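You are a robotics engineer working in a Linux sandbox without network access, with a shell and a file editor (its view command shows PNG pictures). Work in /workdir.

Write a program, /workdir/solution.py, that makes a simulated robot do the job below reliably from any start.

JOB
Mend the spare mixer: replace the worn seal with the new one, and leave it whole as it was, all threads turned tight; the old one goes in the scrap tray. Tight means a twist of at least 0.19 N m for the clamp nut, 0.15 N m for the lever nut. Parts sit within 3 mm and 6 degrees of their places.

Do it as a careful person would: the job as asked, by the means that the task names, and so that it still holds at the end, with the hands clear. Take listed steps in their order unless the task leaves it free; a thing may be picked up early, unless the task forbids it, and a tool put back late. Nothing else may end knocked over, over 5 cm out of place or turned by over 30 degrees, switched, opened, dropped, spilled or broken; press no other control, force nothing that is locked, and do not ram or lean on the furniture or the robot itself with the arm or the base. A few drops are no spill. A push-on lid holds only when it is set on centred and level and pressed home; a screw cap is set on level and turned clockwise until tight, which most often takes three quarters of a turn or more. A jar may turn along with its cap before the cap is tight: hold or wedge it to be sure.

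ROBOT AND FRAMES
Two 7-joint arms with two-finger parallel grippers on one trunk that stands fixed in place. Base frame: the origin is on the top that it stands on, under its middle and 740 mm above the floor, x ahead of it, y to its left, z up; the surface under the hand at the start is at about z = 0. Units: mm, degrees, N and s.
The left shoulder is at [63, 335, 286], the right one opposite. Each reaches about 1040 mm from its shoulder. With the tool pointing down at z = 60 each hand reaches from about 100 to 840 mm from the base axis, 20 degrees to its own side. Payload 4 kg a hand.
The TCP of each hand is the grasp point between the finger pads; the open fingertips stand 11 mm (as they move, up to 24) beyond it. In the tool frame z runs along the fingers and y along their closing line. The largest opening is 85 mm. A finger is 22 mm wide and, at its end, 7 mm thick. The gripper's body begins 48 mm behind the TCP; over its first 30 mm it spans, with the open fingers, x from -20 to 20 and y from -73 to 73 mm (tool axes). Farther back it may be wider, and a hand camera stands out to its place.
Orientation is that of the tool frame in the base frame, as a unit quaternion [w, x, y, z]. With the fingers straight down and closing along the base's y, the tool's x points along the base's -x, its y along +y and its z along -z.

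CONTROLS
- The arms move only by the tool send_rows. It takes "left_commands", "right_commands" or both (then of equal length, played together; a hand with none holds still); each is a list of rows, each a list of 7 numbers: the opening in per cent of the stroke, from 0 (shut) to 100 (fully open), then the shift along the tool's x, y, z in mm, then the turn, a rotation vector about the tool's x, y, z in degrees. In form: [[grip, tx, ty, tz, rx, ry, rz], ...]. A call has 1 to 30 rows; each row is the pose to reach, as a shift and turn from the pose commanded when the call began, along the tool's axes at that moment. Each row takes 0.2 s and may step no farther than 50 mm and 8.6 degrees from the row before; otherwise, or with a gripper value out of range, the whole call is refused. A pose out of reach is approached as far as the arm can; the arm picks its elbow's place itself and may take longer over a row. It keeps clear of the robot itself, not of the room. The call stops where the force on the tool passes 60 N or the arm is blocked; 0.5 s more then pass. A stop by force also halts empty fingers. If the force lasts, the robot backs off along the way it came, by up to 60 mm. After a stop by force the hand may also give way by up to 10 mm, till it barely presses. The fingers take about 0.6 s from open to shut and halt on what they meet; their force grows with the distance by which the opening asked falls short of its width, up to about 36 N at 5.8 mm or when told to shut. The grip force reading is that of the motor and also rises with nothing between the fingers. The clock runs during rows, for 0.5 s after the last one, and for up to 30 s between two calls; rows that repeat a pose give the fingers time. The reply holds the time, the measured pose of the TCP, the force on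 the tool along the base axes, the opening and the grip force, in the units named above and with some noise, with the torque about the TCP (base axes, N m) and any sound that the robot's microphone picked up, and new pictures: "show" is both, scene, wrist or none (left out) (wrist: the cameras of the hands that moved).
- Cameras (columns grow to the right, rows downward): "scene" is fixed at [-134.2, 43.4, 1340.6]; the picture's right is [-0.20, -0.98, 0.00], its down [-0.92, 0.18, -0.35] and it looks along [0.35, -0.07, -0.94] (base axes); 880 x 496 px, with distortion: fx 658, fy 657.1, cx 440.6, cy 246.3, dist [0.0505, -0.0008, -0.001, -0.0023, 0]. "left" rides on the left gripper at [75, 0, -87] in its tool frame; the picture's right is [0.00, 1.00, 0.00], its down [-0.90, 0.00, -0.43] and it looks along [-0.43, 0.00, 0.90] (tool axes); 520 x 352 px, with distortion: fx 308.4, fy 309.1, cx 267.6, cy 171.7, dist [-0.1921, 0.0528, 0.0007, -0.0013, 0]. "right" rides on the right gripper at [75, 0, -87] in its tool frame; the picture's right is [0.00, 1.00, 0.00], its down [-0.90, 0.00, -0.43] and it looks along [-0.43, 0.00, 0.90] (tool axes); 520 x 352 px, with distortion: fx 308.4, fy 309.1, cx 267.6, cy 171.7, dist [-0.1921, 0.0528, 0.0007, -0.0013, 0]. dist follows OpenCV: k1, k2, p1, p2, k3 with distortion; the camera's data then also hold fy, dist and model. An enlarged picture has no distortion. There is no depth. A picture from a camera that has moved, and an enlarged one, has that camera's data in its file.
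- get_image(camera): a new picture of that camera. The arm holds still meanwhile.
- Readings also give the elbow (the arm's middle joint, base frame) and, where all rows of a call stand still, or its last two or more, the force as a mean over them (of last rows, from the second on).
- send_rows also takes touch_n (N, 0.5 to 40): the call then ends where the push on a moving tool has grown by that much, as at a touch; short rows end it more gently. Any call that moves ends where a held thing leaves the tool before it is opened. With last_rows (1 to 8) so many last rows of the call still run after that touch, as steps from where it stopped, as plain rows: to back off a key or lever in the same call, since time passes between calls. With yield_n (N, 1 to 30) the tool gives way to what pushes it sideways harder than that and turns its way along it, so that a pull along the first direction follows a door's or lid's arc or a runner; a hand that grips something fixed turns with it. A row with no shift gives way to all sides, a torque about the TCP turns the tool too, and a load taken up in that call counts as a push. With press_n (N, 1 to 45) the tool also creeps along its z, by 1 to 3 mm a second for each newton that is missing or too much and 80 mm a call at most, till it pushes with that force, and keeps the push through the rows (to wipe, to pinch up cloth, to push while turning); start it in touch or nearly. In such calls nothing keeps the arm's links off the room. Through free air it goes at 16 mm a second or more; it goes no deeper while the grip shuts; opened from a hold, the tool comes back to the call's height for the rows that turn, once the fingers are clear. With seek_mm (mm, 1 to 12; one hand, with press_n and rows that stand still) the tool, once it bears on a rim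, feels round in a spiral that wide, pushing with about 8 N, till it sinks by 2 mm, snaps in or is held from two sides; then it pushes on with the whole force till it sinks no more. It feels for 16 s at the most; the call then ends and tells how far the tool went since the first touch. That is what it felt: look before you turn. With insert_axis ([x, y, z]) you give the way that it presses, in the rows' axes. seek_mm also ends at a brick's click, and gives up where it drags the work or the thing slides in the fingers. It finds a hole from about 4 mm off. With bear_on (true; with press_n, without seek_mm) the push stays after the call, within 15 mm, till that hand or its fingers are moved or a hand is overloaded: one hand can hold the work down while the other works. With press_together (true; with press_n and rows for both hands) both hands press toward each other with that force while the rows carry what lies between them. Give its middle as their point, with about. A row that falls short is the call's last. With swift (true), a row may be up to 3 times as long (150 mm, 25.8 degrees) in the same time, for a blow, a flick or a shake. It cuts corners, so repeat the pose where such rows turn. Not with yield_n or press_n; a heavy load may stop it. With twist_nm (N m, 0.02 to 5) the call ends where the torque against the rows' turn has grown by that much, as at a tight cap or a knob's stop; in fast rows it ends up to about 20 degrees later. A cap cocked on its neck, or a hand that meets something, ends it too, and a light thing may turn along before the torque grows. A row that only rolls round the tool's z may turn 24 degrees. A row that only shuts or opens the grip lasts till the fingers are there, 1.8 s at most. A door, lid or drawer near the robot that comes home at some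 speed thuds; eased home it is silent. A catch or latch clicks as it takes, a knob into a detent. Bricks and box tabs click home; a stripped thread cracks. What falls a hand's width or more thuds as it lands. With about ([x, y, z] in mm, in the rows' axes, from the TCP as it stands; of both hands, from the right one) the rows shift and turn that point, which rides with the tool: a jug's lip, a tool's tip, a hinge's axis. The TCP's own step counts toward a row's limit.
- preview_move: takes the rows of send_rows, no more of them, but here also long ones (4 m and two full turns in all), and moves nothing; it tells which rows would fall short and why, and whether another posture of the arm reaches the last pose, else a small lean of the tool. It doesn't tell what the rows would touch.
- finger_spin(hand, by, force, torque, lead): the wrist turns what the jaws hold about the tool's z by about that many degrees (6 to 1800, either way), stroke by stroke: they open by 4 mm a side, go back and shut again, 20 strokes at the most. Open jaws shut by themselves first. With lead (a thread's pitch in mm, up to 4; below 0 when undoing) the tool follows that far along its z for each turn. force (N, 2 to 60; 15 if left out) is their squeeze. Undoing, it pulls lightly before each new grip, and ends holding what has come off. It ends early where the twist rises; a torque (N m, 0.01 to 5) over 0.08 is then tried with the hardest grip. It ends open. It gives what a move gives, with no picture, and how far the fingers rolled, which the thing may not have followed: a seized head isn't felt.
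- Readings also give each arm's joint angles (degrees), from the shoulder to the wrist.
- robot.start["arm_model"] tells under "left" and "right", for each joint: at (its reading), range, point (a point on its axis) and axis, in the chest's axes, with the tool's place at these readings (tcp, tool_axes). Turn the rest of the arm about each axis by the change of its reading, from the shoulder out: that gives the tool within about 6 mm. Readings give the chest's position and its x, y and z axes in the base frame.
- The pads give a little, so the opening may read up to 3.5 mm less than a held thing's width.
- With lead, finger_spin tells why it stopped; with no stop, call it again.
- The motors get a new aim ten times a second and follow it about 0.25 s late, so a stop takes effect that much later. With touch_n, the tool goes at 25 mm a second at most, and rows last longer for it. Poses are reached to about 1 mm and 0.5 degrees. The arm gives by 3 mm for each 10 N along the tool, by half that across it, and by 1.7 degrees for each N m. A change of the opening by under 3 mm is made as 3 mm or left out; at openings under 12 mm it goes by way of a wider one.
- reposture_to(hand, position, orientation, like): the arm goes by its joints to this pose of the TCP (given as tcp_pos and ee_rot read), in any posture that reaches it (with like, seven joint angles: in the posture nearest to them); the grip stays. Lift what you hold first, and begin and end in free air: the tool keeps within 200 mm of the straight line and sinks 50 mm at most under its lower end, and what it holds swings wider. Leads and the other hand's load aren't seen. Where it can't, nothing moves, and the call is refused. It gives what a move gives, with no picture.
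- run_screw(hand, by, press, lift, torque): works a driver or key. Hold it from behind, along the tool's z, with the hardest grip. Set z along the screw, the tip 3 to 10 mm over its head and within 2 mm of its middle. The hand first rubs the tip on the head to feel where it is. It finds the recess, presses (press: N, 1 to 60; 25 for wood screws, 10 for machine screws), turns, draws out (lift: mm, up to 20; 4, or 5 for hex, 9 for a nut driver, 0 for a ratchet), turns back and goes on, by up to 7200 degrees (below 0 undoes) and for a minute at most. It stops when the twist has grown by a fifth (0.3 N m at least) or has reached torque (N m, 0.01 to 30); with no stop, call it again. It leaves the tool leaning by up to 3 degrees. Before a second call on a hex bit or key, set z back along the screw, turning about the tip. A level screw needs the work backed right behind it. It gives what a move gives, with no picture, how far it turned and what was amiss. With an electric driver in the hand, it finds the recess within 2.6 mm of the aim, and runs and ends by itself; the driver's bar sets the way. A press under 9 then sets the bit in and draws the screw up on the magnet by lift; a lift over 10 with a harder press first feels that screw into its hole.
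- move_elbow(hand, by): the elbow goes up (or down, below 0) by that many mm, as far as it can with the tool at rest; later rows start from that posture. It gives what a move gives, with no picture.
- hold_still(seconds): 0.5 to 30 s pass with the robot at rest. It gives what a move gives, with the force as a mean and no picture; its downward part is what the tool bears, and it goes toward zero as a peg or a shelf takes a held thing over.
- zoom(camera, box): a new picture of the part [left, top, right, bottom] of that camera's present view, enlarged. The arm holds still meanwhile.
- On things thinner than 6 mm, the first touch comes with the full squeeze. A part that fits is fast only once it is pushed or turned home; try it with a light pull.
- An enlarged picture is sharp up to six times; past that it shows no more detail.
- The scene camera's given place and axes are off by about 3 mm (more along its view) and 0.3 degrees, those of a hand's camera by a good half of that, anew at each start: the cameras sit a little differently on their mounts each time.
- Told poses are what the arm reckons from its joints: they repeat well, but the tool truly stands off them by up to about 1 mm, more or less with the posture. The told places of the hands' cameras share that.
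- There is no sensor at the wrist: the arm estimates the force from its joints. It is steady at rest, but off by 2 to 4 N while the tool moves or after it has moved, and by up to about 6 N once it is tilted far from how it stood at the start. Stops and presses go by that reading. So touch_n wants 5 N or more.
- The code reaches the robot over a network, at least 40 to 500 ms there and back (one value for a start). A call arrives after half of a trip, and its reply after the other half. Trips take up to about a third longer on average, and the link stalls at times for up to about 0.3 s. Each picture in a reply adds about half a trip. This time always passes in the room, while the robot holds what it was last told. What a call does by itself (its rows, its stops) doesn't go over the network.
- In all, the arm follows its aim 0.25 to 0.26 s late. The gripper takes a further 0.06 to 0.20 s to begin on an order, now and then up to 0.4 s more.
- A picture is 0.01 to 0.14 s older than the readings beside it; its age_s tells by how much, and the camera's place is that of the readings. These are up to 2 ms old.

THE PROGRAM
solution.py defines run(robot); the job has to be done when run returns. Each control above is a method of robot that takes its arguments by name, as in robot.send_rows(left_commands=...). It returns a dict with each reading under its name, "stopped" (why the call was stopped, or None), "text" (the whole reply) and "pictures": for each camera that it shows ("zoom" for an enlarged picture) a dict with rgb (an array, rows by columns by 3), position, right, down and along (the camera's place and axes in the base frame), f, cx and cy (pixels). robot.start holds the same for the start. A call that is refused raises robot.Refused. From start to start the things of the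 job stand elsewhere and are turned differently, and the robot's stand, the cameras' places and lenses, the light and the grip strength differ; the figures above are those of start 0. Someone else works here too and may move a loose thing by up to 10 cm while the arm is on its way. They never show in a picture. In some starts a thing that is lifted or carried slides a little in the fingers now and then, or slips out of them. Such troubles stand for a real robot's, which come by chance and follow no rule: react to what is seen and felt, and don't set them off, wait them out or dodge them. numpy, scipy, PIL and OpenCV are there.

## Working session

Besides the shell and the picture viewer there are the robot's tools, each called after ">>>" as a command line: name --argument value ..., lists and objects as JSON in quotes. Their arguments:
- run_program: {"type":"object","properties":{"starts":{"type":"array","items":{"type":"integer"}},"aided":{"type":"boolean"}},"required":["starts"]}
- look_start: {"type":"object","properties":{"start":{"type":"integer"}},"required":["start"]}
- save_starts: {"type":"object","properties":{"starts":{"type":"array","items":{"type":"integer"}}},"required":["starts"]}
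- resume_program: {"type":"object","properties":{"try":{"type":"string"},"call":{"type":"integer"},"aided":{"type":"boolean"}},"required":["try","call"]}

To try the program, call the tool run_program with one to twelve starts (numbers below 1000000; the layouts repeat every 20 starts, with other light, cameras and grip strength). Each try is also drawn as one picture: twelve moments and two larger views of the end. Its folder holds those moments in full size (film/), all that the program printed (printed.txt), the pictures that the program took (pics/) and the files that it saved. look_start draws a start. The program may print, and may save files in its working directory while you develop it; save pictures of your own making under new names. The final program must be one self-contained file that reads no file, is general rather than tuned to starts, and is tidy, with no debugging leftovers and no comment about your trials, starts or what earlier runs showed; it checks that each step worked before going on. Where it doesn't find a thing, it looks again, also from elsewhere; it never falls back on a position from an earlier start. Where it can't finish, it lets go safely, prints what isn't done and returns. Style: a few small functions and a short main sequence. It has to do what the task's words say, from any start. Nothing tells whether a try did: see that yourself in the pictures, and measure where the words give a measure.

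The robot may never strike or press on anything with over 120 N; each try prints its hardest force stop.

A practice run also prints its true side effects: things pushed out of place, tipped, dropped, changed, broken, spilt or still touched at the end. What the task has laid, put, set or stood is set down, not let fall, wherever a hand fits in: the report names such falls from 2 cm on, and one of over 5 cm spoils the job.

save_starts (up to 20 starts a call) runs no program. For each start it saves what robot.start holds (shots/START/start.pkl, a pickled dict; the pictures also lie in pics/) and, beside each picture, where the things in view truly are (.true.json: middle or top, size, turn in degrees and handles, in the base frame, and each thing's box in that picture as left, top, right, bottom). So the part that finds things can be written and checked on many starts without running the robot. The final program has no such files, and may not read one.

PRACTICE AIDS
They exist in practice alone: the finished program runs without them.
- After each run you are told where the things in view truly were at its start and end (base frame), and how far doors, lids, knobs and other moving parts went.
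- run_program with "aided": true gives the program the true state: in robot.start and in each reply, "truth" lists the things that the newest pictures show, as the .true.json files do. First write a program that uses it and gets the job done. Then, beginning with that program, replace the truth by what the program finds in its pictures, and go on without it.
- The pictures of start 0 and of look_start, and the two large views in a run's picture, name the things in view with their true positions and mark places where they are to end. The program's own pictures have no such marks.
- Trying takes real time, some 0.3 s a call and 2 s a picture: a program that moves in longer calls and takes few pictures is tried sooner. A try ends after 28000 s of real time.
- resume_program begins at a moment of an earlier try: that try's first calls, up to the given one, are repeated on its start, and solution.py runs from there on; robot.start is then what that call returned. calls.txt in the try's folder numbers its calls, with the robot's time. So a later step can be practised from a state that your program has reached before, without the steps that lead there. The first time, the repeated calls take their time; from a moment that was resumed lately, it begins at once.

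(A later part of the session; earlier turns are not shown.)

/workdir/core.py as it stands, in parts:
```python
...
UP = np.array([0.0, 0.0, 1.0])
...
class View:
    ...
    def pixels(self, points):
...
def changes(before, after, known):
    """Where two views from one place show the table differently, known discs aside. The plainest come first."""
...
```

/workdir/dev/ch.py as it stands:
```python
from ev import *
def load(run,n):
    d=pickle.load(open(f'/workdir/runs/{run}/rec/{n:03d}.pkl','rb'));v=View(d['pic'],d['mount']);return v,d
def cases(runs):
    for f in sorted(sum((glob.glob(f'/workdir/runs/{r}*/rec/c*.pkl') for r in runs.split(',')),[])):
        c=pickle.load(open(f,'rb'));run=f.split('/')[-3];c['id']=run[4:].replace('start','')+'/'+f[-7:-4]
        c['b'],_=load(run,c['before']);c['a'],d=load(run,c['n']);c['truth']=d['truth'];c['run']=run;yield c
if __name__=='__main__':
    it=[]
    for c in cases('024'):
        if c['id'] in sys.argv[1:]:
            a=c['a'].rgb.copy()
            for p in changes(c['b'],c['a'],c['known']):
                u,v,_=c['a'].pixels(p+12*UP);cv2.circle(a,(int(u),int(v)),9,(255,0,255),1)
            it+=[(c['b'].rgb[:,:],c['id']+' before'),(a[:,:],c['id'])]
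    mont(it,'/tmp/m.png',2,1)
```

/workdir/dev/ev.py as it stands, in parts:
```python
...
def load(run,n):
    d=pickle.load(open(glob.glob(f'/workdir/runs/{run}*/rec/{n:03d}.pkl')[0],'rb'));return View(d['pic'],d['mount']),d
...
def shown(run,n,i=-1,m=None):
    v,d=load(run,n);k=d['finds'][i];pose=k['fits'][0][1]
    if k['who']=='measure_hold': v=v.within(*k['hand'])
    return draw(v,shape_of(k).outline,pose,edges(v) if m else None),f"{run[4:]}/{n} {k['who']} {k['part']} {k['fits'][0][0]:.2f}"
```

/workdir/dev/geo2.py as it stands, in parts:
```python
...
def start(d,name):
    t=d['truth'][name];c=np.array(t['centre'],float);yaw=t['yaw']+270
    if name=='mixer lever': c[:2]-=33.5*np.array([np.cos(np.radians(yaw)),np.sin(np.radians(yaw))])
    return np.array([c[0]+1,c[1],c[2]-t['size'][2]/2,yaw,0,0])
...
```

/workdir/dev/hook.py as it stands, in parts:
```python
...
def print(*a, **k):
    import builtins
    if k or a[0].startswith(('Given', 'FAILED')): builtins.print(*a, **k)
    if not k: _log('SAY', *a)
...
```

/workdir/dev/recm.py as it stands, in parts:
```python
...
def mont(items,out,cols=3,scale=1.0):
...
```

```bash
cd /workdir; cat > dev/ln.sh <<'E'
#!/bin/sh
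# ln.sh RUN FROM TO
cd /workdir; sed -n "$2,$3p" runs/$1/log.txt | grep -v ">> [0-9.]* times" | sed -e 's/ gf=[-0-9.]*//' -e 's/ Mz=[-0-9.]*//' -e 's/, /,/g' -e 's/   */ /g' -e 's/stopped in row/row/' -e "s/{'touch_n': \([0-9]*\)}/T\1/" -e 's/(.* hand): the force on the tool changed.*/touch/' -e 's/ t=[0-9.]*//' | if [ -z "$J" ]; then sed 's/ j=\[[^]]*\]//'; else cat; fi | cut -c1-${W:-180}
E
chmod +x dev/ln.sh; dev/ln.sh 025_start166 214 252; echo; dev/ln.sh 025_start165 966 995; echo; dev/ln.sh 025_start173 352 400
```

```text
[165] take_off l p=[328.9,-68.7,129.8] F=[-0.2,0.9,-1.6] w=34.4 
== scrap worn seal call=165
[166] travel l p=[440.6,155.3,140.0] F=[0.6,-0.8,0.5] w=34.4 
 FIND 167 spot scrap tray [0.59,0.59,0.58] [416. 169. 0. 86.1 0. 0. ] err=[3. 1. 0.] -89.9 tilt=0.0 0.6s
[168] travel l p=[428.3,161.5,139.8] F=[0.9,-0.1,0.4] w=39.2 STOP INJECTED: the held thing left the tool
 >> heard: thud
SAY worn seal: it slipped out of the fingers
== back_off worn seal call=168
[169] release l p=[428.4,161.5,139.9] F=[0.9,0.0,0.2] w=53.2 
[170] back_off l p=[428.2,161.6,161.3] F=[0.6,1.0,-1.1] w=53.2 
== recover worn seal call=170
== identify_on_mixer worn seal call=170
[171] travel l p=[329.2,-69.0,143.1] F=[-0.4,0.4,1.0] w=85.2 
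[173] travel l p=[329.8,-68.0,143.1] F=[0.2,-0.4,0.2] w=85.2 
 FIND 174 identify_on_mixer worn seal [0.57,0.57,0.39] [329.2 -69.1 84. 182.7 2.8 2.8] err=[-106.8 -228.1 79.5] -37.3 tilt=0.0 1.2s
 FIND 174 identify_on_mixer worn seal [0.54,0.54,0.54] [329.7 -68.2 85. 0.4 12.5 -2.5] err=[-106.3 -227.2 80.5] -39.6 tilt=0.0 11.3s
== take_off worn seal call=174
[175] travel l p=[329.6,-68.5,136.2] F=[0.4,0.3,-0.7] w=85.2 
[176] inspect l p=[329.8,-68.7,141.1] F=[-0.1,0.2,-1.1] w=85.2 
 FIND 177 inspect worn seal [0.59,0.59,0.59] [330.8 -70.5 86. 179.6 0. 0. ] err=[-105.2 -229.5 81.5] -40.4 tilt=0.0 1.0s
[178] reach_down l p=[329.7,-68.8,140.9] F=[-0.9,0.5,-0.8] w=49.2 
[179] reach_down l p=[330.1,-68.8,123.3] F=[-0.4,-1.1,2.6] w=49.2 
[180] reach_down l T7 p=[329.6,-68.6,110.1] F=[0.2,-0.9,0.3] w=49.2 
[181] close_on l p=[328.7,-69.2,110.6] F=[-1.7,-1.2,1.3] w=16.0 
SAY worn seal: the fingers did not get the worn seal
== back_off worn seal call=181
[182] release l p=[329.3,-68.2,110.4] F=[-0.2,0.8,0.1] w=29.6 
[183] back_off l p=[329.3,-68.5,160.9] F=[-0.1,-1.1,-0.7] w=29.6 
== take_off worn seal call=183
[184] travel l p=[329.3,-69.0,136.0] F=[0.3,1.0,0.1] w=85.2 
[185] inspect l p=[328.9,-68.4,141.0] F=[-0.6,-0.5,0.2] w=85.2 
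 FIND 186 inspect worn seal [0.59,0.59,0.59] [330.7 -70.6 85.7 179.7 0. 0. ] err=[-105.3 -229.6 81.2] -40.3 tilt=0.0 0.9s
[187] reach_down l p=[328.9,-68.4,140.8] F=[-0.7,-0.5,0.2] w=49.2 
[188] reach_down l p=[329.2,-68.7,122.6] F=[1.4,-0.7,0.7] w=49.2 
[189] reach_down l T7 p=[329.0,-68.4,110.7] F=[-0.9,0.0,1.3] w=49.2 
[190] close_on l p=[328.5,-68.5,110.7] F=[-3.2,-0.4,3.0] w=16.0 
SAY worn seal: the fingers did not get the worn seal
== back_off worn seal call=190

== move worn seal scrap call=629
== take_off worn seal call=629
[630] travel l p=[378.4,-121.3,148.4] F=[-0.5,-0.9,-1.7] w=84.9 
[631] inspect l p=[378.9,-121.2,154.2] F=[0.2,-1.5,-2.4] w=84.9 
 FIND 632 inspect worn seal [0.81,0.81,0.81] [ 378.8 -122.1 87.1 182.5 0. 0. ] err=[-0.2 -1.1 0.6] -0.5 tilt=0.0 0.3s
[633] reach_down l p=[378.8,-121.2,154.0] F=[0.1,-1.4,-2.4] w=48.8 
[634] reach_down l p=[379.1,-121.2,136.0] F=[-1.6,-2.2,-0.9] w=48.8 
[635] reach_down l T7 p=[378.9,-121.5,123.2] F=[-1.2,-1.8,-0.8] w=48.8 
[636] close_on l p=[378.9,-121.5,123.3] F=[-0.1,-1.4,-1.7] w=0.0 
SAY worn seal: the fingers did not get the worn seal
== back_off worn seal call=636
[637] release l p=[378.9,-121.5,123.2] F=[0.1,-1.5,-1.9] w=14.0 
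[638] back_off l p=[378.0,-121.4,161.2] F=[0.4,-2.3,-1.9] w=14.0 
== take_off worn seal call=638
[639] travel l p=[378.6,-121.6,135.6] F=[0.4,-1.1,-0.8] w=85.1 
[640] inspect l p=[379.2,-121.8,140.7] F=[0.4,0.2,-1.0] w=85.1 
 FIND 641 inspect worn seal [0.8,0.8,0.8] [ 378.8 -122. 86.9 182.7 0. 0. ] err=[-0.2 -1. 0.4] -0.3 tilt=0.0 0.2s
[642] reach_down l p=[379.2,-121.7,140.6] F=[0.4,0.2,-1.1] w=49.2 
[643] reach_down l p=[378.9,-121.6,122.6] F=[0.3,-0.6,-0.4] w=49.2 
[644] reach_down l T7 p=[379.3,-122.2,110.3] F=[-0.1,-1.5,-0.1] w=49.2 
[645] close_on l p=[379.4,-122.2,110.5] F=[0.5,-1.2,0.1] w=34.5 
[646] take_off l p=[379.0,-121.5,130.9] F=[0.1,-0.7,-0.8] w=34.5 
== scrap worn seal call=646
[647] travel l p=[492.7,48.5,140.4] F=[-0.4,-1.5,-1.1] w=34.5 
 FIND 648 spot scrap tray [0.6,0.6,0.58] [474.9 71.9 0. 58.4 0. 0. ] err=[1.9 0.9 0. ] 89.4 tilt=0.0 0.3s
[649] travel l p=[475.1,71.3,140.8] F=[0.9,-1.0,-0.5] w=34.5 
[650] set_down l p=[475.0,71.6,117.0] F=[-0.4,0.3,-0.8] w=34.5 
 FIND 651 measure_hold worn seal [0.8,0.8,0.61] [ -1.4 -0.7 -26.4 -120.9 1.3 -0.2] err=[-0.5 -1.2 0. ] -0.3 tilt=0.0 0.3s
 FIND 651 measure_hold worn seal [0.77,0.77,0.76] [ 0.5 -0.7 -23.8 -121.1 0.7 -1.6] err=[ 1.1 -2.3 2.7] -0.5 tilt=0.0 0.3s

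[249] take_off r p=[279.9,-69.3,174.9] F=[1.5,0.0,-0.7] w=36.0 
== park thrust ring call=249
[250] travel r p=[259.1,180.4,216.5] F=[-0.3,0.1,0.1] w=36.0 
[251] set_down r p=[260.2,180.0,118.4] F=[-0.3,-1.0,0.4] w=40.8 STOP INJECTED: the held thing left the tool
 >> heard: thud
SAY thrust ring: it slipped out of the fingers
== back_off thrust ring call=251
[252] release r p=[260.4,180.0,118.8] F=[-0.1,-1.0,0.6] w=54.9 
[253] back_off r p=[261.3,179.3,235.3] F=[1.0,0.2,0.4] w=54.9 
== recover thrust ring call=253
== identify_on_mixer thrust ring call=253
[254] travel r p=[280.0,-70.6,218.5] F=[0.2,0.4,0.2] w=84.9 
[256] travel r p=[280.3,-69.5,218.6] F=[0.4,0.6,-0.2] w=84.9 
 FIND 257 identify_on_mixer thrust ring [0.49] [279.1 -70. 128. 179.3 -2.9 2.9] err=[ 24.1 -248. 128. ] 0.0 tilt=0.0 0.4s
 FIND 257 identify_on_mixer thrust ring [0.51,0.51,0.51] [278.9 -70.3 128. 0. -6.9 5.9] err=[ 23.9 -248.3 128. ] 0.0 tilt=0.0 10.0s
== take_off thrust ring call=257
[258] travel r p=[279.3,-69.6,210.5] F=[0.3,0.7,-0.1] w=84.9 
[259] inspect r p=[279.4,-69.6,215.9] F=[0.9,-0.1,-0.1] w=84.9 
 FIND 260 inspect thrust ring [0.27,0.26,0.22] [278.5 -72. 121.3 179.3 0. 0. ] err=[ 23.5 -250. 121.3] 0.0 tilt=0.0 0.1s
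[261] inspect r p=[279.7,-69.4,216.0] F=[-0.4,-0.3,-0.3] w=84.9 
 FIND 262 inspect thrust ring [0.31,0.31,0.31] [281.1 -67.7 128.3 179.3 0. 0. ] err=[ 26.1 -245.7 128.3] 0.0 tilt=0.0 0.1s
[263] inspect r p=[279.4,-69.8,216.8] F=[0.1,0.4,-0.1] w=85.2 
 FIND 264 inspect thrust ring [0.34,0.3,0.3] [277.2 -69.4 121.2 179.3 0. 0. ] err=[ 22.2 -247.4 121.2] 0.0 tilt=0.0 0.1s
SAY thrust ring: the thrust ring is not seen on the mixer
== back_off thrust ring call=264
[265] back_off r p=[279.6,-69.7,235.8] F=[0.8,1.3,-0.5] w=84.9 
== recover thrust ring call=265
== identify_on_mixer thrust ring call=265
[266] travel r p=[280.2,-69.5,218.7] F=[0.6,0.7,1.0] w=84.9 
[268] travel r p=[279.4,-69.7,219.1] F=[1.2,-0.1,1.0] w=84.9 
 FIND 269 identify_on_mixer thrust ring [0.49] [279.4 -69.8 128.3 179.3 -3. 1.2] err=[ 24.4 -247.8 128.3] 0.0 tilt=0.0 0.2s
 FIND 269 identify_on_mixer thrust ring [0.51,0.51,0.51] [279.1 -70.4 128.3 -0. -7.9 5.5] err=[ 24.1 -248.4 128.3] 0.0 tilt=0.0 4.0s
== take_off thrust ring call=269
[270] travel r p=[279.5,-69.6,210.9] F=[-0.5,0.0,1.3] w=84.9 
[271] inspect r p=[279.1,-69.4,216.1] F=[0.6,-0.2,-0.3] w=85.2 
 FIND 272 inspect thrust ring [0.28,0.26,0.26] [277.5 -71.2 121. 179.3 0. 0. ] err=[ 22.5 -249.2 121. ] 0.0 tilt=0.0 0.3s
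[273] inspect r p=[279.4,-69.7,215.9] F=[1.7,-0.1,0.1] w=84.9 
 FIND 274 inspect thrust ring [0.32,0.32,0.31] [281. -69.4 125.1 179.3 0. 0. ] err=[ 26. -247.4 125.1] 0.0 tilt=0.0 0.2s
[275] inspect r p=[279.4,-69.8,215.9] F=[0.9,0.6,0.9] w=84.9 
 FIND 276 inspect thrust ring [0.36,0.32,0.32] [277.1 -69.7 121.3 179.3 0. 0. ] err=[ 22.1 -247.7 121.3] 0.0 tilt=0.0 0.3s
[277] reach_down r p=[279.6,-69.2,216.3] F=[0.2,-0.6,0.6] w=48.9 
[278] reach_down r p=[279.2,-69.8,166.8] F=[0.2,1.1,1.2] w=48.9 
[279] reach_down r T7 p=[279.3,-70.2,154.7] F=[1.5,0.3,1.2] w=48.9 
[280] close_on r p=[279.5,-70.1,154.9] F=[1.5,0.3,1.3] w=20.1 
SAY thrust ring: the fingers did not get the thrust ring
== back_off thrust ring call=280
```

```bash
cd /workdir; J=1 dev/ln.sh 025_start165 552 580; echo; J=1 W=230 dev/ln.sh 025_start165 672 682; echo;  J=1 W=200 dev/ln.sh 025_start165 790 803; grep -E "FIND.*identify cartridge" runs/025_start165/log.txt | sed -n '1,40p' | awk '{print}' | sed 's/, /,/g; s/   */ /g' | grep -E "\[0\.[5-9]" | cut -c1-140
```

```text
== park clamp nut call=349
[350] travel l p=[549.7,249.6,219.3] F=[-0.1,1.3,-2.8] w=49.7 j=[-1,30,-16,82,9,67,12] 
[351] set_down l p=[549.8,250.0,121.1] F=[-0.4,0.5,-0.7] w=49.7 j=[0,37,-14,91,11,52,10] 
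[352] set_down l p=[550.2,249.8,119.0] F=[-0.7,0.8,-1.1] w=49.7 j=[0,37,-14,91,11,52,11] 
[353] set_down l T7 p=[550.6,250.4,29.3] F=[-1.0,-0.4,-3.0] w=49.7 j=[1,46,-12,95,13,39,9] STOP row 20 touch
[354] set_down l T7 p=[550.6,250.2,29.4] F=[-0.4,-0.3,-3.4] w=49.7 j=[1,46,-12,95,13,39,9] STOP row 2 touch
[355] release l p=[550.1,249.5,29.5] F=[0.7,-0.7,-1.0] w=63.9 j=[1,46,-12,95,13,40,9] 
== tip clamp nut call=355
[356] tip l p=[553.4,248.3,28.2] F=[0.5,-1.3,0.5] w=63.9 j=[11,65,-7,56,13,87,9] 
[357] close_on l p=[553.0,248.1,28.2] F=[0.0,-1.3,0.7] w=49.7 j=[11,65,-7,56,13,87,9] 
[358] tip l p=[544.3,253.1,71.2] F=[3.0,0.6,0.1] w=49.7 j=[-32,57,-25,139,28,-57,30] 
[359] tip l T7 p=[544.2,253.3,71.4] F=[1.0,1.3,-3.1] w=49.7 j=[-32,57,-25,139,28,-56,30] STOP row 2 touch
[360] release l p=[544.5,253.4,73.9] F=[1.6,2.2,3.4] w=63.9 j=[-32,59,-25,140,29,-59,32] 
== identify clamp nut call=360
[361] travel l p=[541.2,255.1,210.6] F=[-0.1,0.8,-0.2] w=63.9 j=[-22,38,-53,87,32,69,-5] 
[362] travel l p=[549.7,249.9,210.4] F=[-0.7,0.3,-0.9] w=84.9 j=[-24,44,-62,83,39,75,28] 
[364] travel l p=[549.8,250.5,211.1] F=[-1.6,-0.6,-0.5] w=84.9 j=[25,30,26,85,-15,66,-46] 
 FIND 365 identify clamp nut [0.73,0.73,0.73] [550.4 248.8 1.5 -1.5 -0.2 -0.7] err=[ 1.4 -1.2 1.5] -0.5 tilt=0.0 0.7s
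 FIND 365 identify clamp nut/1 [0.19,0.17,0.16] [576.4 254.4 -0.9 10.8 0.3 -2.2] err=[27.4 4.4 -0.9] -48.2 tilt=0.0 2.7s
 FIND 365 identify clamp nut/2 [0.24,0.24,0.23] [547.6 253.2 4.4 -2.1 2.9 2.8] err=[-1.4 3.2 4.4] -1.1 tilt=0.0 0.9s
== pick clamp nut call=365
[366] travel l p=[579.8,243.1,211.0] F=[-0.7,0.5,-0.4] w=84.9 j=[-1,34,-18,77,10,68,-7] 
 FIND 367 spot clamp nut [0.78,0.78,0.78] [550.4 249.8 1.5 -0.3 0. 0. ] err=[ 1.4 -0.2 1.5] 0.7 tilt=0.0 0.8s
 FIND 368 spot clamp nut [0.58,0.58,0.58] [550.4 249.6 1.5 -0.8 0. 0. ] err=[ 1.4 -0.4 1.5] 0.2 tilt=0.0 0.3s
[369] travel l p=[550.1,250.1,210.6] F=[-1.0,-0.4,-0.9] w=84.9 j=[0,31,-16,84,9,65,-16] 
[370] pick l p=[550.2,249.1,105.7] F=[0.7,-1.1,0.0] w=84.9 j=[0,38,-13,92,11,50,-17] 
 FIND 371 pick clamp nut [0.55,0.55,0.55] [550.1 249.4 1.5 -1.7 0. 0. ] err=[ 1.1 -0.6 1.5] -0.7 tilt=0.0 0.3s

[436] set_down l T7 p=[580.0,290.5,31.5] F=[1.1,0.3,1.5] w=34.7 j=[17,48,22,91,-23,45,14] STOP row 20 touch
[437] set_down l T7 p=[579.9,290.4,31.5] F=[0.7,0.0,1.8] w=34.5 j=[17,48,22,91,-23,45,14] STOP row 2 touch
[438] release l p=[580.2,289.7,31.5] F=[0.4,0.7,1.1] w=48.3 j=[17,48,22,90,-23,46,14] 
== tip cartridge call=438
[439] tip l p=[583.6,289.3,32.3] F=[-0.6,-1.9,0.1] w=48.3 j=[12,65,22,55,-19,87,7] STOP row 8 (left hand): the arm was blocked (hand on something outside); the command
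 >> the left wrist leant on something,up to 45 N
 >> hardest press of base,trunk or arm so far: 43 N
SAY cartridge: the left arm did not get there: row 8 (left hand): the arm was blocked (hand on something outside); the commanded pose is now the measured one
== back_off cartridge call=439
[440] back_off l p=[579.7,289.0,34.5] F=[-0.9,0.2,-0.1] w=48.3 j=[12,65,22,55,-19,87,7] STOP row 2 (left hand): the arm was blocked (hand on something outside); the command
== recover cartridge call=440

[511] set_down l T7 p=[580.5,289.6,45.2] F=[-1.9,0.5,0.7] w=32.4 j=[17,46,21,90,-21,46,13] STOP row 20 touch
[512] set_down l T7 p=[580.3,289.8,45.2] F=[-2.2,0.7,0.6] w=32.4 j=[17,46,21,90,-21,47,13] STOP row 2 touch
[513] release l p=[580.4,289.8,45.1] F=[-1.9,0.8,0.2] w=46.5 j=[16,46,21,90,-21,47,13] 
== tip cartridge call=513
[514] tip l p=[570.2,289.0,35.3] F=[0.2,-2.0,-0.4] w=49.2 j=[12,63,20,60,-17,84,7] STOP row 8 (left hand): the arm was blocked (hand on something outside); the command
SAY cartridge: the left arm did not get there: row 8 (left hand): the arm was blocked (hand on something outside); the commanded pose is now the measured one
== back_off cartridge call=514
[515] back_off l p=[554.1,289.6,49.6] F=[-0.8,-1.4,-0.4] w=49.2 j=[12,62,20,59,-16,88,7] STOP row 5 (left hand): the arm was blocked (hand on something outside); the command
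== recover cartridge call=515
== identify_on_mixer cartridge call=515
[516] travel l p=[379.2,-121.9,232.7] F=[-1.6,-0.9,-1.4] w=85.1 j=[37,55,-22,42,-3,102,61] 
[518] travel l p=[378.7,-121.4,231.8] F=[-1.7,-0.9,-0.8] w=85.1 j=[45,53,3,43,-22,104,-46] 
 FIND 422 identify cartridge/1 [0.74,0.74,0.73] [472.6 92.7 4.9 11.2 -2.6 -0.1] err=[-16.4 -5.3 24.4] 0.2 tilt=90.0 4.8s
 FIND 497 identify cartridge/1 [0.72,0.72,0.72] [580.9 294.5 1.8 0.1 -0.3 -1.2] err=[-16.1 -1.5 26.3] 0.1 tilt=90.0 5.7s
```

```bash
cd /workdir; J=1 W=200 dev/ln.sh 025_start165 68 90; echo; W=200 dev/ln.sh 025_start169 110 122; echo; dev/ln.sh 025_start160 170 216
```

```text
== park lever nut call=55
[56] travel l p=[259.4,-40.2,216.8] F=[1.1,0.1,0.1] w=25.3 j=[35,24,-36,98,16,62,-17] 
[57] set_down l p=[259.4,-40.4,118.5] F=[-0.8,0.0,-0.8] w=25.3 j=[39,33,-31,106,22,47,-23] 
 FIND 58 measure_hold lever nut [0.79,0.77,0.65] [ 0.6 -0.4 -23.7 -5.1 0. 2.3] err=[-0.7 -1.1 -0.7] 0.0 tilt=0.0 0.2s
 FIND 58 measure_hold lever nut [0.57] [ 0.3 -0.3 -25.6 -5.1 0.4 0. ] err=[-0.7 -0.7 -2.6] 0.0 tilt=0.0 0.1s
[59] set_down l p=[260.4,-39.4,116.5] F=[-0.8,0.1,-0.9] w=25.3 j=[39,33,-31,106,22,46,-22] 
[60] set_down l T7 p=[260.7,-39.8,84.2] F=[-0.1,0.1,1.1] w=25.3 j=[40,36,-29,109,25,40,-24] STOP row 9 touch
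[61] set_down l T7 p=[260.8,-40.0,83.4] F=[1.0,0.0,1.2] w=25.3 j=[41,36,-28,109,25,40,-25] STOP row 3 touch
SAY lever nut: something is in the way of the lever nut
== back_off lever nut call=61
[62] back_off l p=[261.7,-42.3,260.8] F=[-0.2,0.3,-0.5] w=25.3 j=[35,22,-36,91,13,71,-14] 
== park lever nut call=62
[63] travel l p=[240.6,-0.2,216.2] F=[-0.8,0.0,-1.5] w=25.3 j=[33,19,-36,105,12,60,-14] 
[64] set_down l p=[239.9,0.7,118.5] F=[-1.2,-0.2,-0.4] w=25.3 j=[38,28,-30,114,20,43,-21] 
 FIND 65 measure_hold lever nut [0.79,0.76,0.65] [ 1.9 -0.3 -22.7 -5.1 0.2 1.5] err=[ 0.4 -2. 0.3] 0.0 tilt=1.0 0.2s
[66] set_down l p=[239.0,3.0,114.1] F=[-1.3,-0.2,-0.5] w=25.3 j=[38,27,-30,116,21,39,-22] 
[67] set_down l T7 p=[239.5,2.2,24.4] F=[-1.1,0.5,1.1] w=25.3 j=[46,38,-20,121,32,24,-31] STOP row 20 touch
[68] set_down l T7 p=[239.4,2.2,24.4] F=[-1.8,-0.1,0.7] w=25.3 j=[45,38,-20,121,31,24,-31] STOP row 2 touch
[69] release l p=[239.4,2.3,24.5] F=[-1.0,0.1,-0.1] w=39.1 j=[46,38,-20,121,32,23,-32] 
== pick lever nut call=69
[70] travel l p=[239.1,3.6,211.2] F=[0.5,-0.1,-1.7] w=39.1 j=[32,18,-36,107,12,57,-14] 
[71] travel l p=[253.9,-25.3,210.5] F=[-0.1,0.4,-0.5] w=85.1 j=[35,23,-35,101,15,60,-14] 

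== park lever nut call=89
[90] travel l p=[259.6,-40.6,217.1] F=[1.9,-0.9,0.3] w=25.2 
[91] set_down l p=[259.7,-39.6,117.9] F=[1.7,1.0,-1.7] w=25.2 
 FIND 92 measure_hold lever nut [0.82,0.81,0.71] [ 1. -0.6 -25.7 -5.3 0.3 2.1] err=[-0.5 0.3 -0.3] 0.0 tilt=1.0 0.2s
 FIND 92 measure_hold lever nut [0.7] [ 1.8 -0.6 -25.5 -5.3 0.2 0. ] err=[-0. -0.4 -0.1] 0.0 tilt=1.0 0.1s
[93] set_down l p=[259.9,-38.4,116.2] F=[1.0,1.1,-2.0] w=25.2 
[94] set_down l T7 p=[259.4,-39.0,83.4] F=[2.3,-0.3,-1.9] w=25.2 STOP row 9 touch
[95] set_down l T7 p=[259.8,-38.9,82.9] F=[2.0,0.6,-0.1] w=25.2 STOP row 3 touch
SAY lever nut: something is in the way of the lever nut
== back_off lever nut call=95
[96] back_off l p=[261.7,-41.0,260.8] F=[3.3,-2.2,-2.7] w=25.2 
== park lever nut call=96

[133] unscrew l T7 p=[277.5,-120.1,148.3] F=[1.3,-0.2,-1.1] w=43.2 
[134] close_on l p=[277.4,-120.0,148.2] F=[1.5,-0.6,-1.2] w=43.2 
 PLAN drop after 8
[135] take_off l p=[277.8,-120.4,167.6] F=[-0.2,0.5,-1.3] w=43.2 
== park clamp nut call=135
[136] travel l p=[277.6,-119.6,249.0] F=[1.4,0.4,0.8] w=48.4 STOP INJECTED: the held thing left the tool
SAY clamp nut: it slipped out of the fingers
== back_off clamp nut call=136
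[137] release l p=[277.6,-119.5,249.0] F=[1.3,0.5,1.0] w=62.4 
[138] back_off l p=[277.7,-119.3,268.8] F=[1.2,0.2,1.3] w=62.4 
== recover clamp nut call=138
== identify_on_mixer clamp nut call=138
[139] travel l p=[278.2,-120.8,274.7] F=[0.0,0.4,0.3] w=85.2 
[141] travel l p=[278.3,-120.3,275.2] F=[0.0,-0.6,1.5] w=85.2 
 FIND 142 identify_on_mixer clamp nut [0.71,0.7,0.7] [ 278.4 -119.9 84.9 176.6 -0.2 -0.1] err=[-0.6 0.1 2.9] -0.4 tilt=0.0 0.5s
 FIND 142 identify_on_mixer clamp nut [0.7,0.7,0.7] [ 281. -123.5 85.1 -3.4 -3.5 -2.5] err=[ 2. -3.5 3.1] -0.4 tilt=0.0 6.7s
== take_off clamp nut call=142
[143] travel l p=[278.5,-119.5,210.3] F=[1.4,0.5,0.0] w=85.2 
[144] inspect l p=[278.0,-120.3,216.3] F=[1.7,-0.3,0.3] w=85.2 
 FIND 145 inspect clamp nut [0.71,0.71,0.71] [ 277.3 -117.5 79.9 176.6 0. 0. ] err=[-1.7 2.5 -2.1] -0.4 tilt=0.0 0.3s
[146] reach_down l p=[278.5,-120.5,216.2] F=[-0.1,0.8,0.5] w=58.3 
[147] reach_down l p=[278.1,-120.4,172.6] F=[0.0,0.4,0.7] w=58.3 
[148] reach_down l T7 p=[278.1,-120.4,136.0] F=[0.6,1.0,0.6] w=58.3 
[149] unscrew l p=[277.8,-120.1,138.5] F=[0.3,2.7,0.8] w=43.2 
[150] unscrew l p=[278.9,-120.5,137.3] F=[0.1,0.2,0.5] w=58.8 
[151] unscrew l p=[277.8,-120.1,139.2] F=[-0.2,3.8,1.3] w=43.2 
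[152] unscrew l p=[277.9,-120.5,139.0] F=[-0.3,0.8,0.6] w=58.8 
[153] unscrew l p=[278.9,-120.2,139.7] F=[2.5,1.0,3.0] w=43.2 
[154] unscrew l p=[278.6,-120.4,139.3] F=[-0.8,0.2,0.7] w=58.3 
[155] unscrew l p=[276.4,-136.8,155.8] F=[0.6,-1.2,3.1] w=0.0 STOP row 6 (left hand): the held thing left the tool; the commanded pose is now the 
SAY clamp nut: the left arm did not get there: row 6 (left hand): the held thing left the tool; the commanded pose is now the measured one
== back_off clamp nut call=155
[156] release l p=[276.2,-136.2,154.9] F=[0.3,0.0,0.4] w=13.9 
[157] back_off l p=[276.5,-136.8,235.0] F=[0.0,1.0,0.0] w=13.9 
== take_off clamp nut call=157
[158] travel l p=[278.2,-120.1,210.3] F=[0.0,0.2,1.2] w=85.2 
[159] inspect l p=[278.4,-120.4,215.4] F=[0.6,0.5,1.0] w=85.2 
 FIND 160 inspect clamp nut [0.2,0.2,0.19] [ 277.3 -123. 74. 159.1 0. 0. ] err=[ -45.7 -146. 84. ] 12.1 tilt=91.0 0.3s
[161] inspect l p=[278.5,-120.3,215.0] F=[0.7,1.3,1.2] w=85.2 
 FIND 162 inspect clamp nut [0.19,0.17,0.16] [ 279.8 -122.8 72. 156.5 0. 0. ] err=[ -43.2 -145.8 82. ] 9.5 tilt=91.0 0.3s
[163] inspect l p=[277.4,-120.0,215.6] F=[0.1,-0.8,0.1] w=85.2 
 FIND 164 inspect clamp nut [0.19,0.19,0.18] [ 275.3 -121.7 70.6 153.8 0. 0. ] err=[ -47.7 -144.7 80.6] 6.8 tilt=91.0 0.3s
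SAY clamp nut: the clamp nut is not seen on the mixer
== back_off clamp nut call=164
[165] back_off l p=[278.5,-120.4,236.9] F=[0.6,0.2,-0.3] w=85.2 
```

```bash
cd /workdir; J=1 dev/ln.sh 025_start160 152 170; J=1 dev/ln.sh 025_start160 186 204;  grep -h "unscrew" runs/02[45]*/log.txt | sed 's/.*j=\[//; s/\].*//' | awk -F', ' '{print $7}' | sort -n | awk '{a[NR]=$1} END{print a[1],a[5],a[20],a[int(NR/2)],a[NR-20],a[NR-5],a[NR]}'; python3 - <<'E'
import pickle
s=pickle.load(open('/workdir/shots/0/start.pkl','rb'))
print(s['arm_model']['left']['range'])
E
```

```text
 FIND 116 inspect clamp nut [0.65,0.65,0.64] [ 277.5 -117.6 75. 180.2 0. 0. ] err=[-1.5 2.4 -3. ] 0.2 tilt=0.0 0.3s
[117] reach_down l p=[278.6,-120.2,216.7] F=[0.4,-0.8,0.7] w=58.0 j=[46,33,-29,82,17,68,102] 
[118] reach_down l p=[277.8,-120.5,172.4] F=[-0.3,-0.4,0.6] w=58.0 j=[46,36,-28,86,18,62,100] 
[119] reach_down l T7 p=[277.8,-120.1,136.0] F=[0.0,1.0,0.5] w=58.0 j=[47,38,-27,89,20,56,99] 
[120] unscrew l p=[280.4,-120.0,136.8] F=[3.8,-3.1,0.9] w=43.2 j=[101,52,70,91,-51,73,-22] 
[121] unscrew l p=[278.3,-119.5,136.8] F=[0.5,-0.1,0.6] w=58.3 j=[30,52,-63,88,48,69,77] 
[122] unscrew l p=[280.4,-120.5,138.0] F=[4.2,1.0,-1.6] w=43.2 j=[101,52,71,91,-51,73,-22] 
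[123] unscrew l p=[278.6,-121.2,138.5] F=[0.4,0.2,1.2] w=58.3 j=[30,52,-63,88,48,70,77] 
[124] unscrew l p=[279.8,-120.1,138.9] F=[3.8,-0.6,0.6] w=43.2 j=[101,52,70,91,-51,73,-22] 
[125] unscrew l p=[278.2,-120.3,139.0] F=[0.0,0.1,0.7] w=58.3 j=[30,51,-63,88,48,70,77] 
[126] unscrew l p=[280.5,-120.3,139.3] F=[4.7,-3.6,0.4] w=43.2 j=[101,52,70,91,-51,73,-22] 
[127] unscrew l p=[278.4,-119.6,139.2] F=[-0.3,0.1,0.3] w=58.3 j=[30,51,-63,88,48,70,77] 
[128] unscrew l p=[280.5,-120.2,139.4] F=[5.7,-3.6,1.1] w=43.2 j=[101,52,71,91,-51,73,-22] 
[129] unscrew l p=[278.5,-119.9,140.3] F=[0.0,1.6,-0.4] w=58.3 j=[30,51,-63,88,48,70,77] 
[130] unscrew l p=[280.3,-120.1,141.2] F=[4.0,0.1,-0.1] w=43.2 j=[101,52,71,91,-51,74,-22] 
[131] unscrew l p=[278.5,-120.6,141.1] F=[0.1,0.1,0.7] w=58.3 j=[30,51,-63,88,48,70,77] 
[132] unscrew l p=[279.6,-120.1,141.0] F=[4.0,-0.2,1.3] w=43.2 j=[101,52,71,91,-50,74,-23] 
[133] unscrew l T7 p=[277.5,-120.1,148.3] F=[1.3,-0.2,-1.1] w=43.2 j=[101,51,71,90,-50,75,-23] 
 FIND 142 identify_on_mixer clamp nut [0.7,0.7,0.7] [ 281. -123.5 85.1 -3.4 -3.5 -2.5] err=[ 2. -3.5 3.1] -0.4 tilt=0.0 6.7s
== take_off clamp nut call=142
[143] travel l p=[278.5,-119.5,210.3] F=[1.4,0.5,0.0] w=85.2 j=[81,32,28,84,-16,67,14] 
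[144] inspect l p=[278.0,-120.3,216.3] F=[1.7,-0.3,0.3] w=85.2 j=[81,31,28,84,-15,68,14] 
 FIND 145 inspect clamp nut [0.71,0.71,0.71] [ 277.3 -117.5 79.9 176.6 0. 0. ] err=[-1.7 2.5 -2.1] -0.4 tilt=0.0 0.3s
[146] reach_down l p=[278.5,-120.5,216.2] F=[-0.1,0.8,0.5] w=58.3 j=[32,43,-60,81,37,76,89] 
[147] reach_down l p=[278.1,-120.4,172.6] F=[0.0,0.4,0.7] w=58.3 j=[33,45,-57,85,40,70,87] 
[148] reach_down l T7 p=[278.1,-120.4,136.0] F=[0.6,1.0,0.6] w=58.3 j=[33,48,-55,88,42,66,85] 
[149] unscrew l p=[277.8,-120.1,138.5] F=[0.3,2.7,0.8] w=43.2 j=[103,56,77,92,-56,78,-15] 
[150] unscrew l p=[278.9,-120.5,137.3] F=[0.1,0.2,0.5] w=58.8 j=[33,48,-56,88,43,66,85] 
[151] unscrew l p=[277.8,-120.1,139.2] F=[-0.2,3.8,1.3] w=43.2 j=[103,56,77,92,-56,78,-15] 
[152] unscrew l p=[277.9,-120.5,139.0] F=[-0.3,0.8,0.6] w=58.8 j=[33,48,-56,88,43,66,85] 
[153] unscrew l p=[278.9,-120.2,139.7] F=[2.5,1.0,3.0] w=43.2 j=[103,55,77,91,-55,78,-15] 
[154] unscrew l p=[278.6,-120.4,139.3] F=[-0.8,0.2,0.7] w=58.3 j=[33,48,-56,88,42,66,85] 
[155] unscrew l p=[276.4,-136.8,155.8] F=[0.6,-1.2,3.1] w=0.0 j=[77,34,20,88,-15,56,29] STOP row 6 (left hand): the held thing left the tool; the commanded pose is now the 
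SAY clamp nut: the left arm did not get there: row 6 (left hand): the held thing left the tool; the commanded pose is now the measured one
== back_off clamp nut call=155
[156] release l p=[276.2,-136.2,154.9] F=[0.3,0.0,0.4] w=13.9 j=[77,36,20,85,-13,60,28] 
-88 -87 -86 -29 87 88 89
[[-175.0, 175.0], [-126.0, 126.0], [-175.0, 175.0], [2.0, 145.0], [-175.0, 175.0], [-117.0, 117.0], [-175.0, 175.0]]
```

```bash
cd /workdir; sed -n 208,560p runs/025_start165/log.txt | grep -E "CHANGES|SAY|FIND.*\[0\.(4[5-9]|[5-9])" | sed 's/, /,/g; s/   */ /g' | cut -c1-150; echo; dev/ln.sh 025_start167 345 380 | cut -c1-150 | grep -v "travel\|^=="; echo; dev/ln.sh 025_start167 503 523 | cut -c1-150| grep -v "^=="
```

```text
SAY clamp nut: it slipped out of the fingers
 CHANGES [(487,141),(471,330),(487,-117),(414,39),(460,-147)] true [461.0,190.0,22.0] tilt 91
 CHANGES [(487,7),(410,54),(467,-94),(491,-138),(385,-64)] true [461.0,190.0,22.0] tilt 91
 CHANGES [(463,247),(528,76),(426,27),(643,481)] true [461.0,190.0,22.0] tilt 91
 CHANGES [(461,264),(156,307),(545,486),(380,485),(301,486)] true [461.0,190.0,22.0] tilt 91
 FIND 226 calibrate cartridge [0.58,0.58,0.58] [ 378.7 -120.1 89.3 182.7 0. 0. ] err=[-0.3 0.9 -4.2] 0.7 tilt=0.0 1.1s
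 FIND 228 calibrate cartridge [0.54,0.53,0.53] [ 377.4 -121.8 87.8 186.3 0. 0. ] err=[-1.6 -0.8 -5.7] 4.3 tilt=0.0 0.7s
 FIND 230 calibrate cartridge [0.58,0.58,0.56] [ 380.1 -121.9 87.7 181.2 0. 0. ] err=[ 1.1 -0.9 -5.8] -0.8 tilt=0.0 0.5s
 CHANGES [(464,148),(486,348),(414,253),(446,-161)] true [461.0,190.0,22.0] tilt 91
SAY clamp nut: the clamp nut is nowhere to be seen
 CHANGES [(483,138),(470,331),(481,-125),(522,497),(334,469)] true [461.0,190.0,22.0] tilt 91
 CHANGES [(489,9),(528,-478),(411,53),(477,-94)] true [461.0,190.0,22.0] tilt 91
 CHANGES [(465,262),(446,110),(527,78),(433,23),(544,481)] true [461.0,190.0,22.0] tilt 91
 CHANGES [(461,262),(322,486),(154,304),(552,486)] true [461.0,190.0,22.0] tilt 91
 CHANGES [(476,172),(485,351),(160,107),(446,-161)] true [461.0,190.0,22.0] tilt 91
 FIND 339 identify clamp nut/1 [0.75,0.59,0.45] [464.6 193.1 1.2 63.4 -2.4 -0.2] err=[ 3.6 3.1 11.2] 90.4 tilt=91.0 2.7s
 FIND 341 spot clamp nut/1 [0.65,0.65,0.64] [465.1 195.1 1.2 62.2 0. 0. ] err=[ 4.1 5.1 11.2] 89.2 tilt=91.0 1.4s
 FIND 342 spot clamp nut/1 [0.67,0.66,0.65] [464.6 194.7 1.2 62.1 0. 0. ] err=[ 3.6 4.7 11.2] 89.1 tilt=91.0 0.4s
 FIND 345 pick clamp nut/1 [0.56,0.56,0.56] [464.2 194.4 1.2 63.4 0. 0. ] err=[ 3.2 4.4 11.2] 90.4 tilt=91.0 0.4s

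 FIND 251 spot cartridge/1 [0.41,0.41,0.4] [396. 31.6 1.9 19.6 0. 0. ] err=[-17. -4.4 25.4] -179.4 tilt=90.0 2.4s
 FIND 252 spot cartridge/1 [0.45,0.45,0.45] [396.1 31.4 1.9 19.2 0. 0. ] err=[-16.9 -4.6 25.4] -179.8 tilt=90.0 0.5s
 FIND 253 spot cartridge/1 [0.44,0.44,0.44] [396. 31.4 1.9 19. 0. 0. ] err=[-17. -4.6 25.4] -180.0 tilt=90.0 0.5s
 FIND 254 spot cartridge/1 [0.45,0.45,0.45] [396.1 31.4 1.9 19.2 0. 0. ] err=[-16.9 -4.6 25.4] -179.8 tilt=90.0 0.5s
 FIND 254 spot cartridge/1 [0.41,0.4,0.31] [396. 31.6 1.9 19.6 0. 0. ] err=[-17. -4.4 25.4] -179.4 tilt=90.0 6.0s
 FIND 255 spot cartridge/1 [0.45,0.45,0.45] [396. 31.3 1.9 19.1 0. 0. ] err=[-17. -4.7 25.4] -179.9 tilt=90.0 0.7s
 FIND 256 spot cartridge/1 [0.45,0.44,0.44] [396.1 31.4 1.9 19.2 0. 0. ] err=[-16.9 -4.6 25.4] -179.8 tilt=90.0 1.1s
 FIND 257 spot cartridge/1 [0.25,0.23,0.23] [468.1 145.8 1.9 -4.9 0. 0. ] err=[ 55.1 109.8 25.4] 156.1 tilt=90.0 1.3s
 FIND 259 spot cartridge/1 [0.23,0.21,0.21] [397.2 31.4 1.9 19.6 0. 0. ] err=[-15.8 -4.6 25.4] -179.4 tilt=90.0 2.1s
 FIND 259 spot cartridge/1 [0.33,0.32,0.31] [300.8 -37.7 1.9 88. 0. 0. ] err=[-112.2 -73.7 25.4] -111.0 tilt=90.0 7.5s
 FIND 260 spot cartridge/1 [0.27,0.26,0.14] [299.3 -38.4 1.9 88.8 0. 0. ] err=[-113.7 -74.4 25.4] -110.2 tilt=90.0 0.8s
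 FIND 261 spot cartridge/1 [0.28,0.28,0.2] [389.2 -72.4 1.9 90. 0. 0. ] err=[ -23.8 -108.4 25.4] -109.0 tilt=90.0 0.6s
 FIND 262 spot cartridge/1 [0.28,0.27,0.24] [408. -72.6 1.9 89.2 0. 0. ] err=[ -5. -108.6 25.4] -109.8 tilt=90.0 0.8s
 FIND 264 spot cartridge/1 [0.61,0.61,0.61] [395.8 31.8 1.9 19. 0. 0. ] err=[-17.2 -4.2 25.4] -180.0 tilt=90.0 2.2s
 FIND 265 spot cartridge/1 [0.62,0.62,0.62] [396. 31.9 1.9 18.9 0. 0. ] err=[-17. -4.1 25.4] 179.9 tilt=90.0 0.9s
[267] pick l T7 p=[396.3,32.3,76.4] F=[1.6,-1.4,-0.4] w=85.3 
 FIND 268 pick cartridge/1 [0.55,0.55,0.54] [396.2 31. 1.9 18.8 0. 0. ] err=[-16.8 -5. 25.4] 179.8 tilt=90.0 0.7s
[269] reach_down l p=[396.5,31.2,76.7] F=[1.3,-0.8,-0.3] w=49.3 
[270] reach_down l p=[396.7,32.0,66.6] F=[1.9,-1.5,-0.7] w=49.3 
[271] reach_down l T7 p=[397.2,31.5,41.0] F=[2.2,-0.4,1.1] w=49.7 STOP row 7 touch
[272] reach_down l T7 p=[397.1,31.3,41.0] F=[3.0,-1.4,-0.1] w=49.3 STOP row 2 touch
SAY cartridge: the fingers do not get down round the cartridge
[273] back_off l p=[396.3,30.6,161.5] F=[2.0,-0.5,-1.0] w=49.3 

[358] travel l p=[598.5,332.0,148.3] F=[1.2,-0.8,-1.2] w=85.3 
 FIND 359 spot cartridge/1 [0.66,0.66,0.66] [581.4 333.4 3.1 -10.7 0. 0. ] err=[-16.6 4.4 26.6] 179.3 tilt=90.0 2.2s
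 FIND 360 spot cartridge/1 [0.59,0.59,0.59] [581.4 332.8 3.1 -10.2 0. 0. ] err=[-16.6 3.8 26.6] 179.8 tilt=90.0 0.7s
[361] travel l p=[581.8,333.2,150.5] F=[1.3,-1.6,-1.7] w=85.3 
[362] pick l p=[581.4,332.8,91.3] F=[2.4,-0.3,-0.4] w=85.3 
 FIND 363 pick cartridge/1 [0.55,0.55,0.54] [581.5 332.5 3.1 -10.4 0. 0. ] err=[-16.5 3.5 26.6] 179.6 tilt=90.0 0.5s
[364] reach_down l p=[581.1,332.7,91.1] F=[2.7,-0.2,-0.8] w=49.3 
[365] reach_down l p=[580.8,332.7,81.2] F=[1.7,-1.1,-0.3] w=49.3 
[366] reach_down l T7 p=[581.4,332.0,46.4] F=[0.9,-1.8,0.2] w=49.3 
[367] close_on l p=[581.7,332.1,46.8] F=[0.8,-2.1,-0.1] w=31.3 
[368] travel l p=[580.1,329.4,159.4] F=[1.6,-0.5,-1.9] w=31.3 
[369] set_down l p=[580.0,330.5,137.0] F=[2.1,-1.0,-0.8] w=31.3 
[370] set_down l p=[579.9,329.5,134.7] F=[2.3,-1.1,-0.4] w=0.0 STOP row 1 (left hand): the held thing left the tool; the commanded pose is now the 
 >> heard: thud
SAY cartridge: it slipped out of the fingers
```

```bash
cd /workdir/dev; grep -h "inspect thrust ring" ../runs/025*/log.txt | sed 's/, /,/g; s/   */ /g' | cut -c1-120 | awk '!/err=\[ *-?[0-9][0-9]/' | head -8; python3 - <<'E'
from ch import *
it=[]
cs=[c for c in cases('025_start165') if c['part']=='clamp nut'][:5]
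for c in cs[:1]+cs[2:5]:
    a=c['a'].rgb.copy()
    for k,p in enumerate(changes(c['b'],c['a'],c['known'])[:6]):
        u,v,_=c['a'].pixels(p+12*UP);cv2.circle(a,(int(u),int(v)),9,(255,0,255),1);cv2.putText(a,str(k),(int(u)+8,int(v)),0,0.4,(255,0,255))
    it+=[(cv2.resize(a,(520,352)),c['id'])]
it+=[shown('025_start165',226,0,1),shown('025_start165',228,0,1)]
mont(it,'/tmp/m.png',3,1)
E
```

```text
 FIND 386 inspect thrust ring [0.59,0.59,0.58] [ 380. -122.7 132.2 179.7 0. 0. ] err=[ 1. -1.7 3.2] 0.0 tilt=0.0 0.1s
 FIND 128 inspect thrust ring [0.61,0.61,0.6] [329.8 -68. 132.8 179.2 0. 0. ] err=[0.8 1. 3.8] 0.0 tilt=0.0 0.3s
 FIND 146 inspect thrust ring [0.58,0.58,0.57] [ 378.2 -119. 132.4 179.6 0. 0. ] err=[-0.8 -0. 3.4] 0.0 tilt=0.0 0.3s
 FIND 240 inspect thrust ring [0.6,0.6,0.59] [ 379.6 -121.1 132.6 179.5 0. 0. ] err=[ 0.6 -1.1 3.6] 0.0 tilt=0.0 0.2s
 FIND 244 inspect thrust ring [0.6,0.6,0.46] [280.2 -68.9 132.1 179.3 0. 0. ] err=[1.2 2.1 3.1] 0.0 tilt=0.0 0.5s
```

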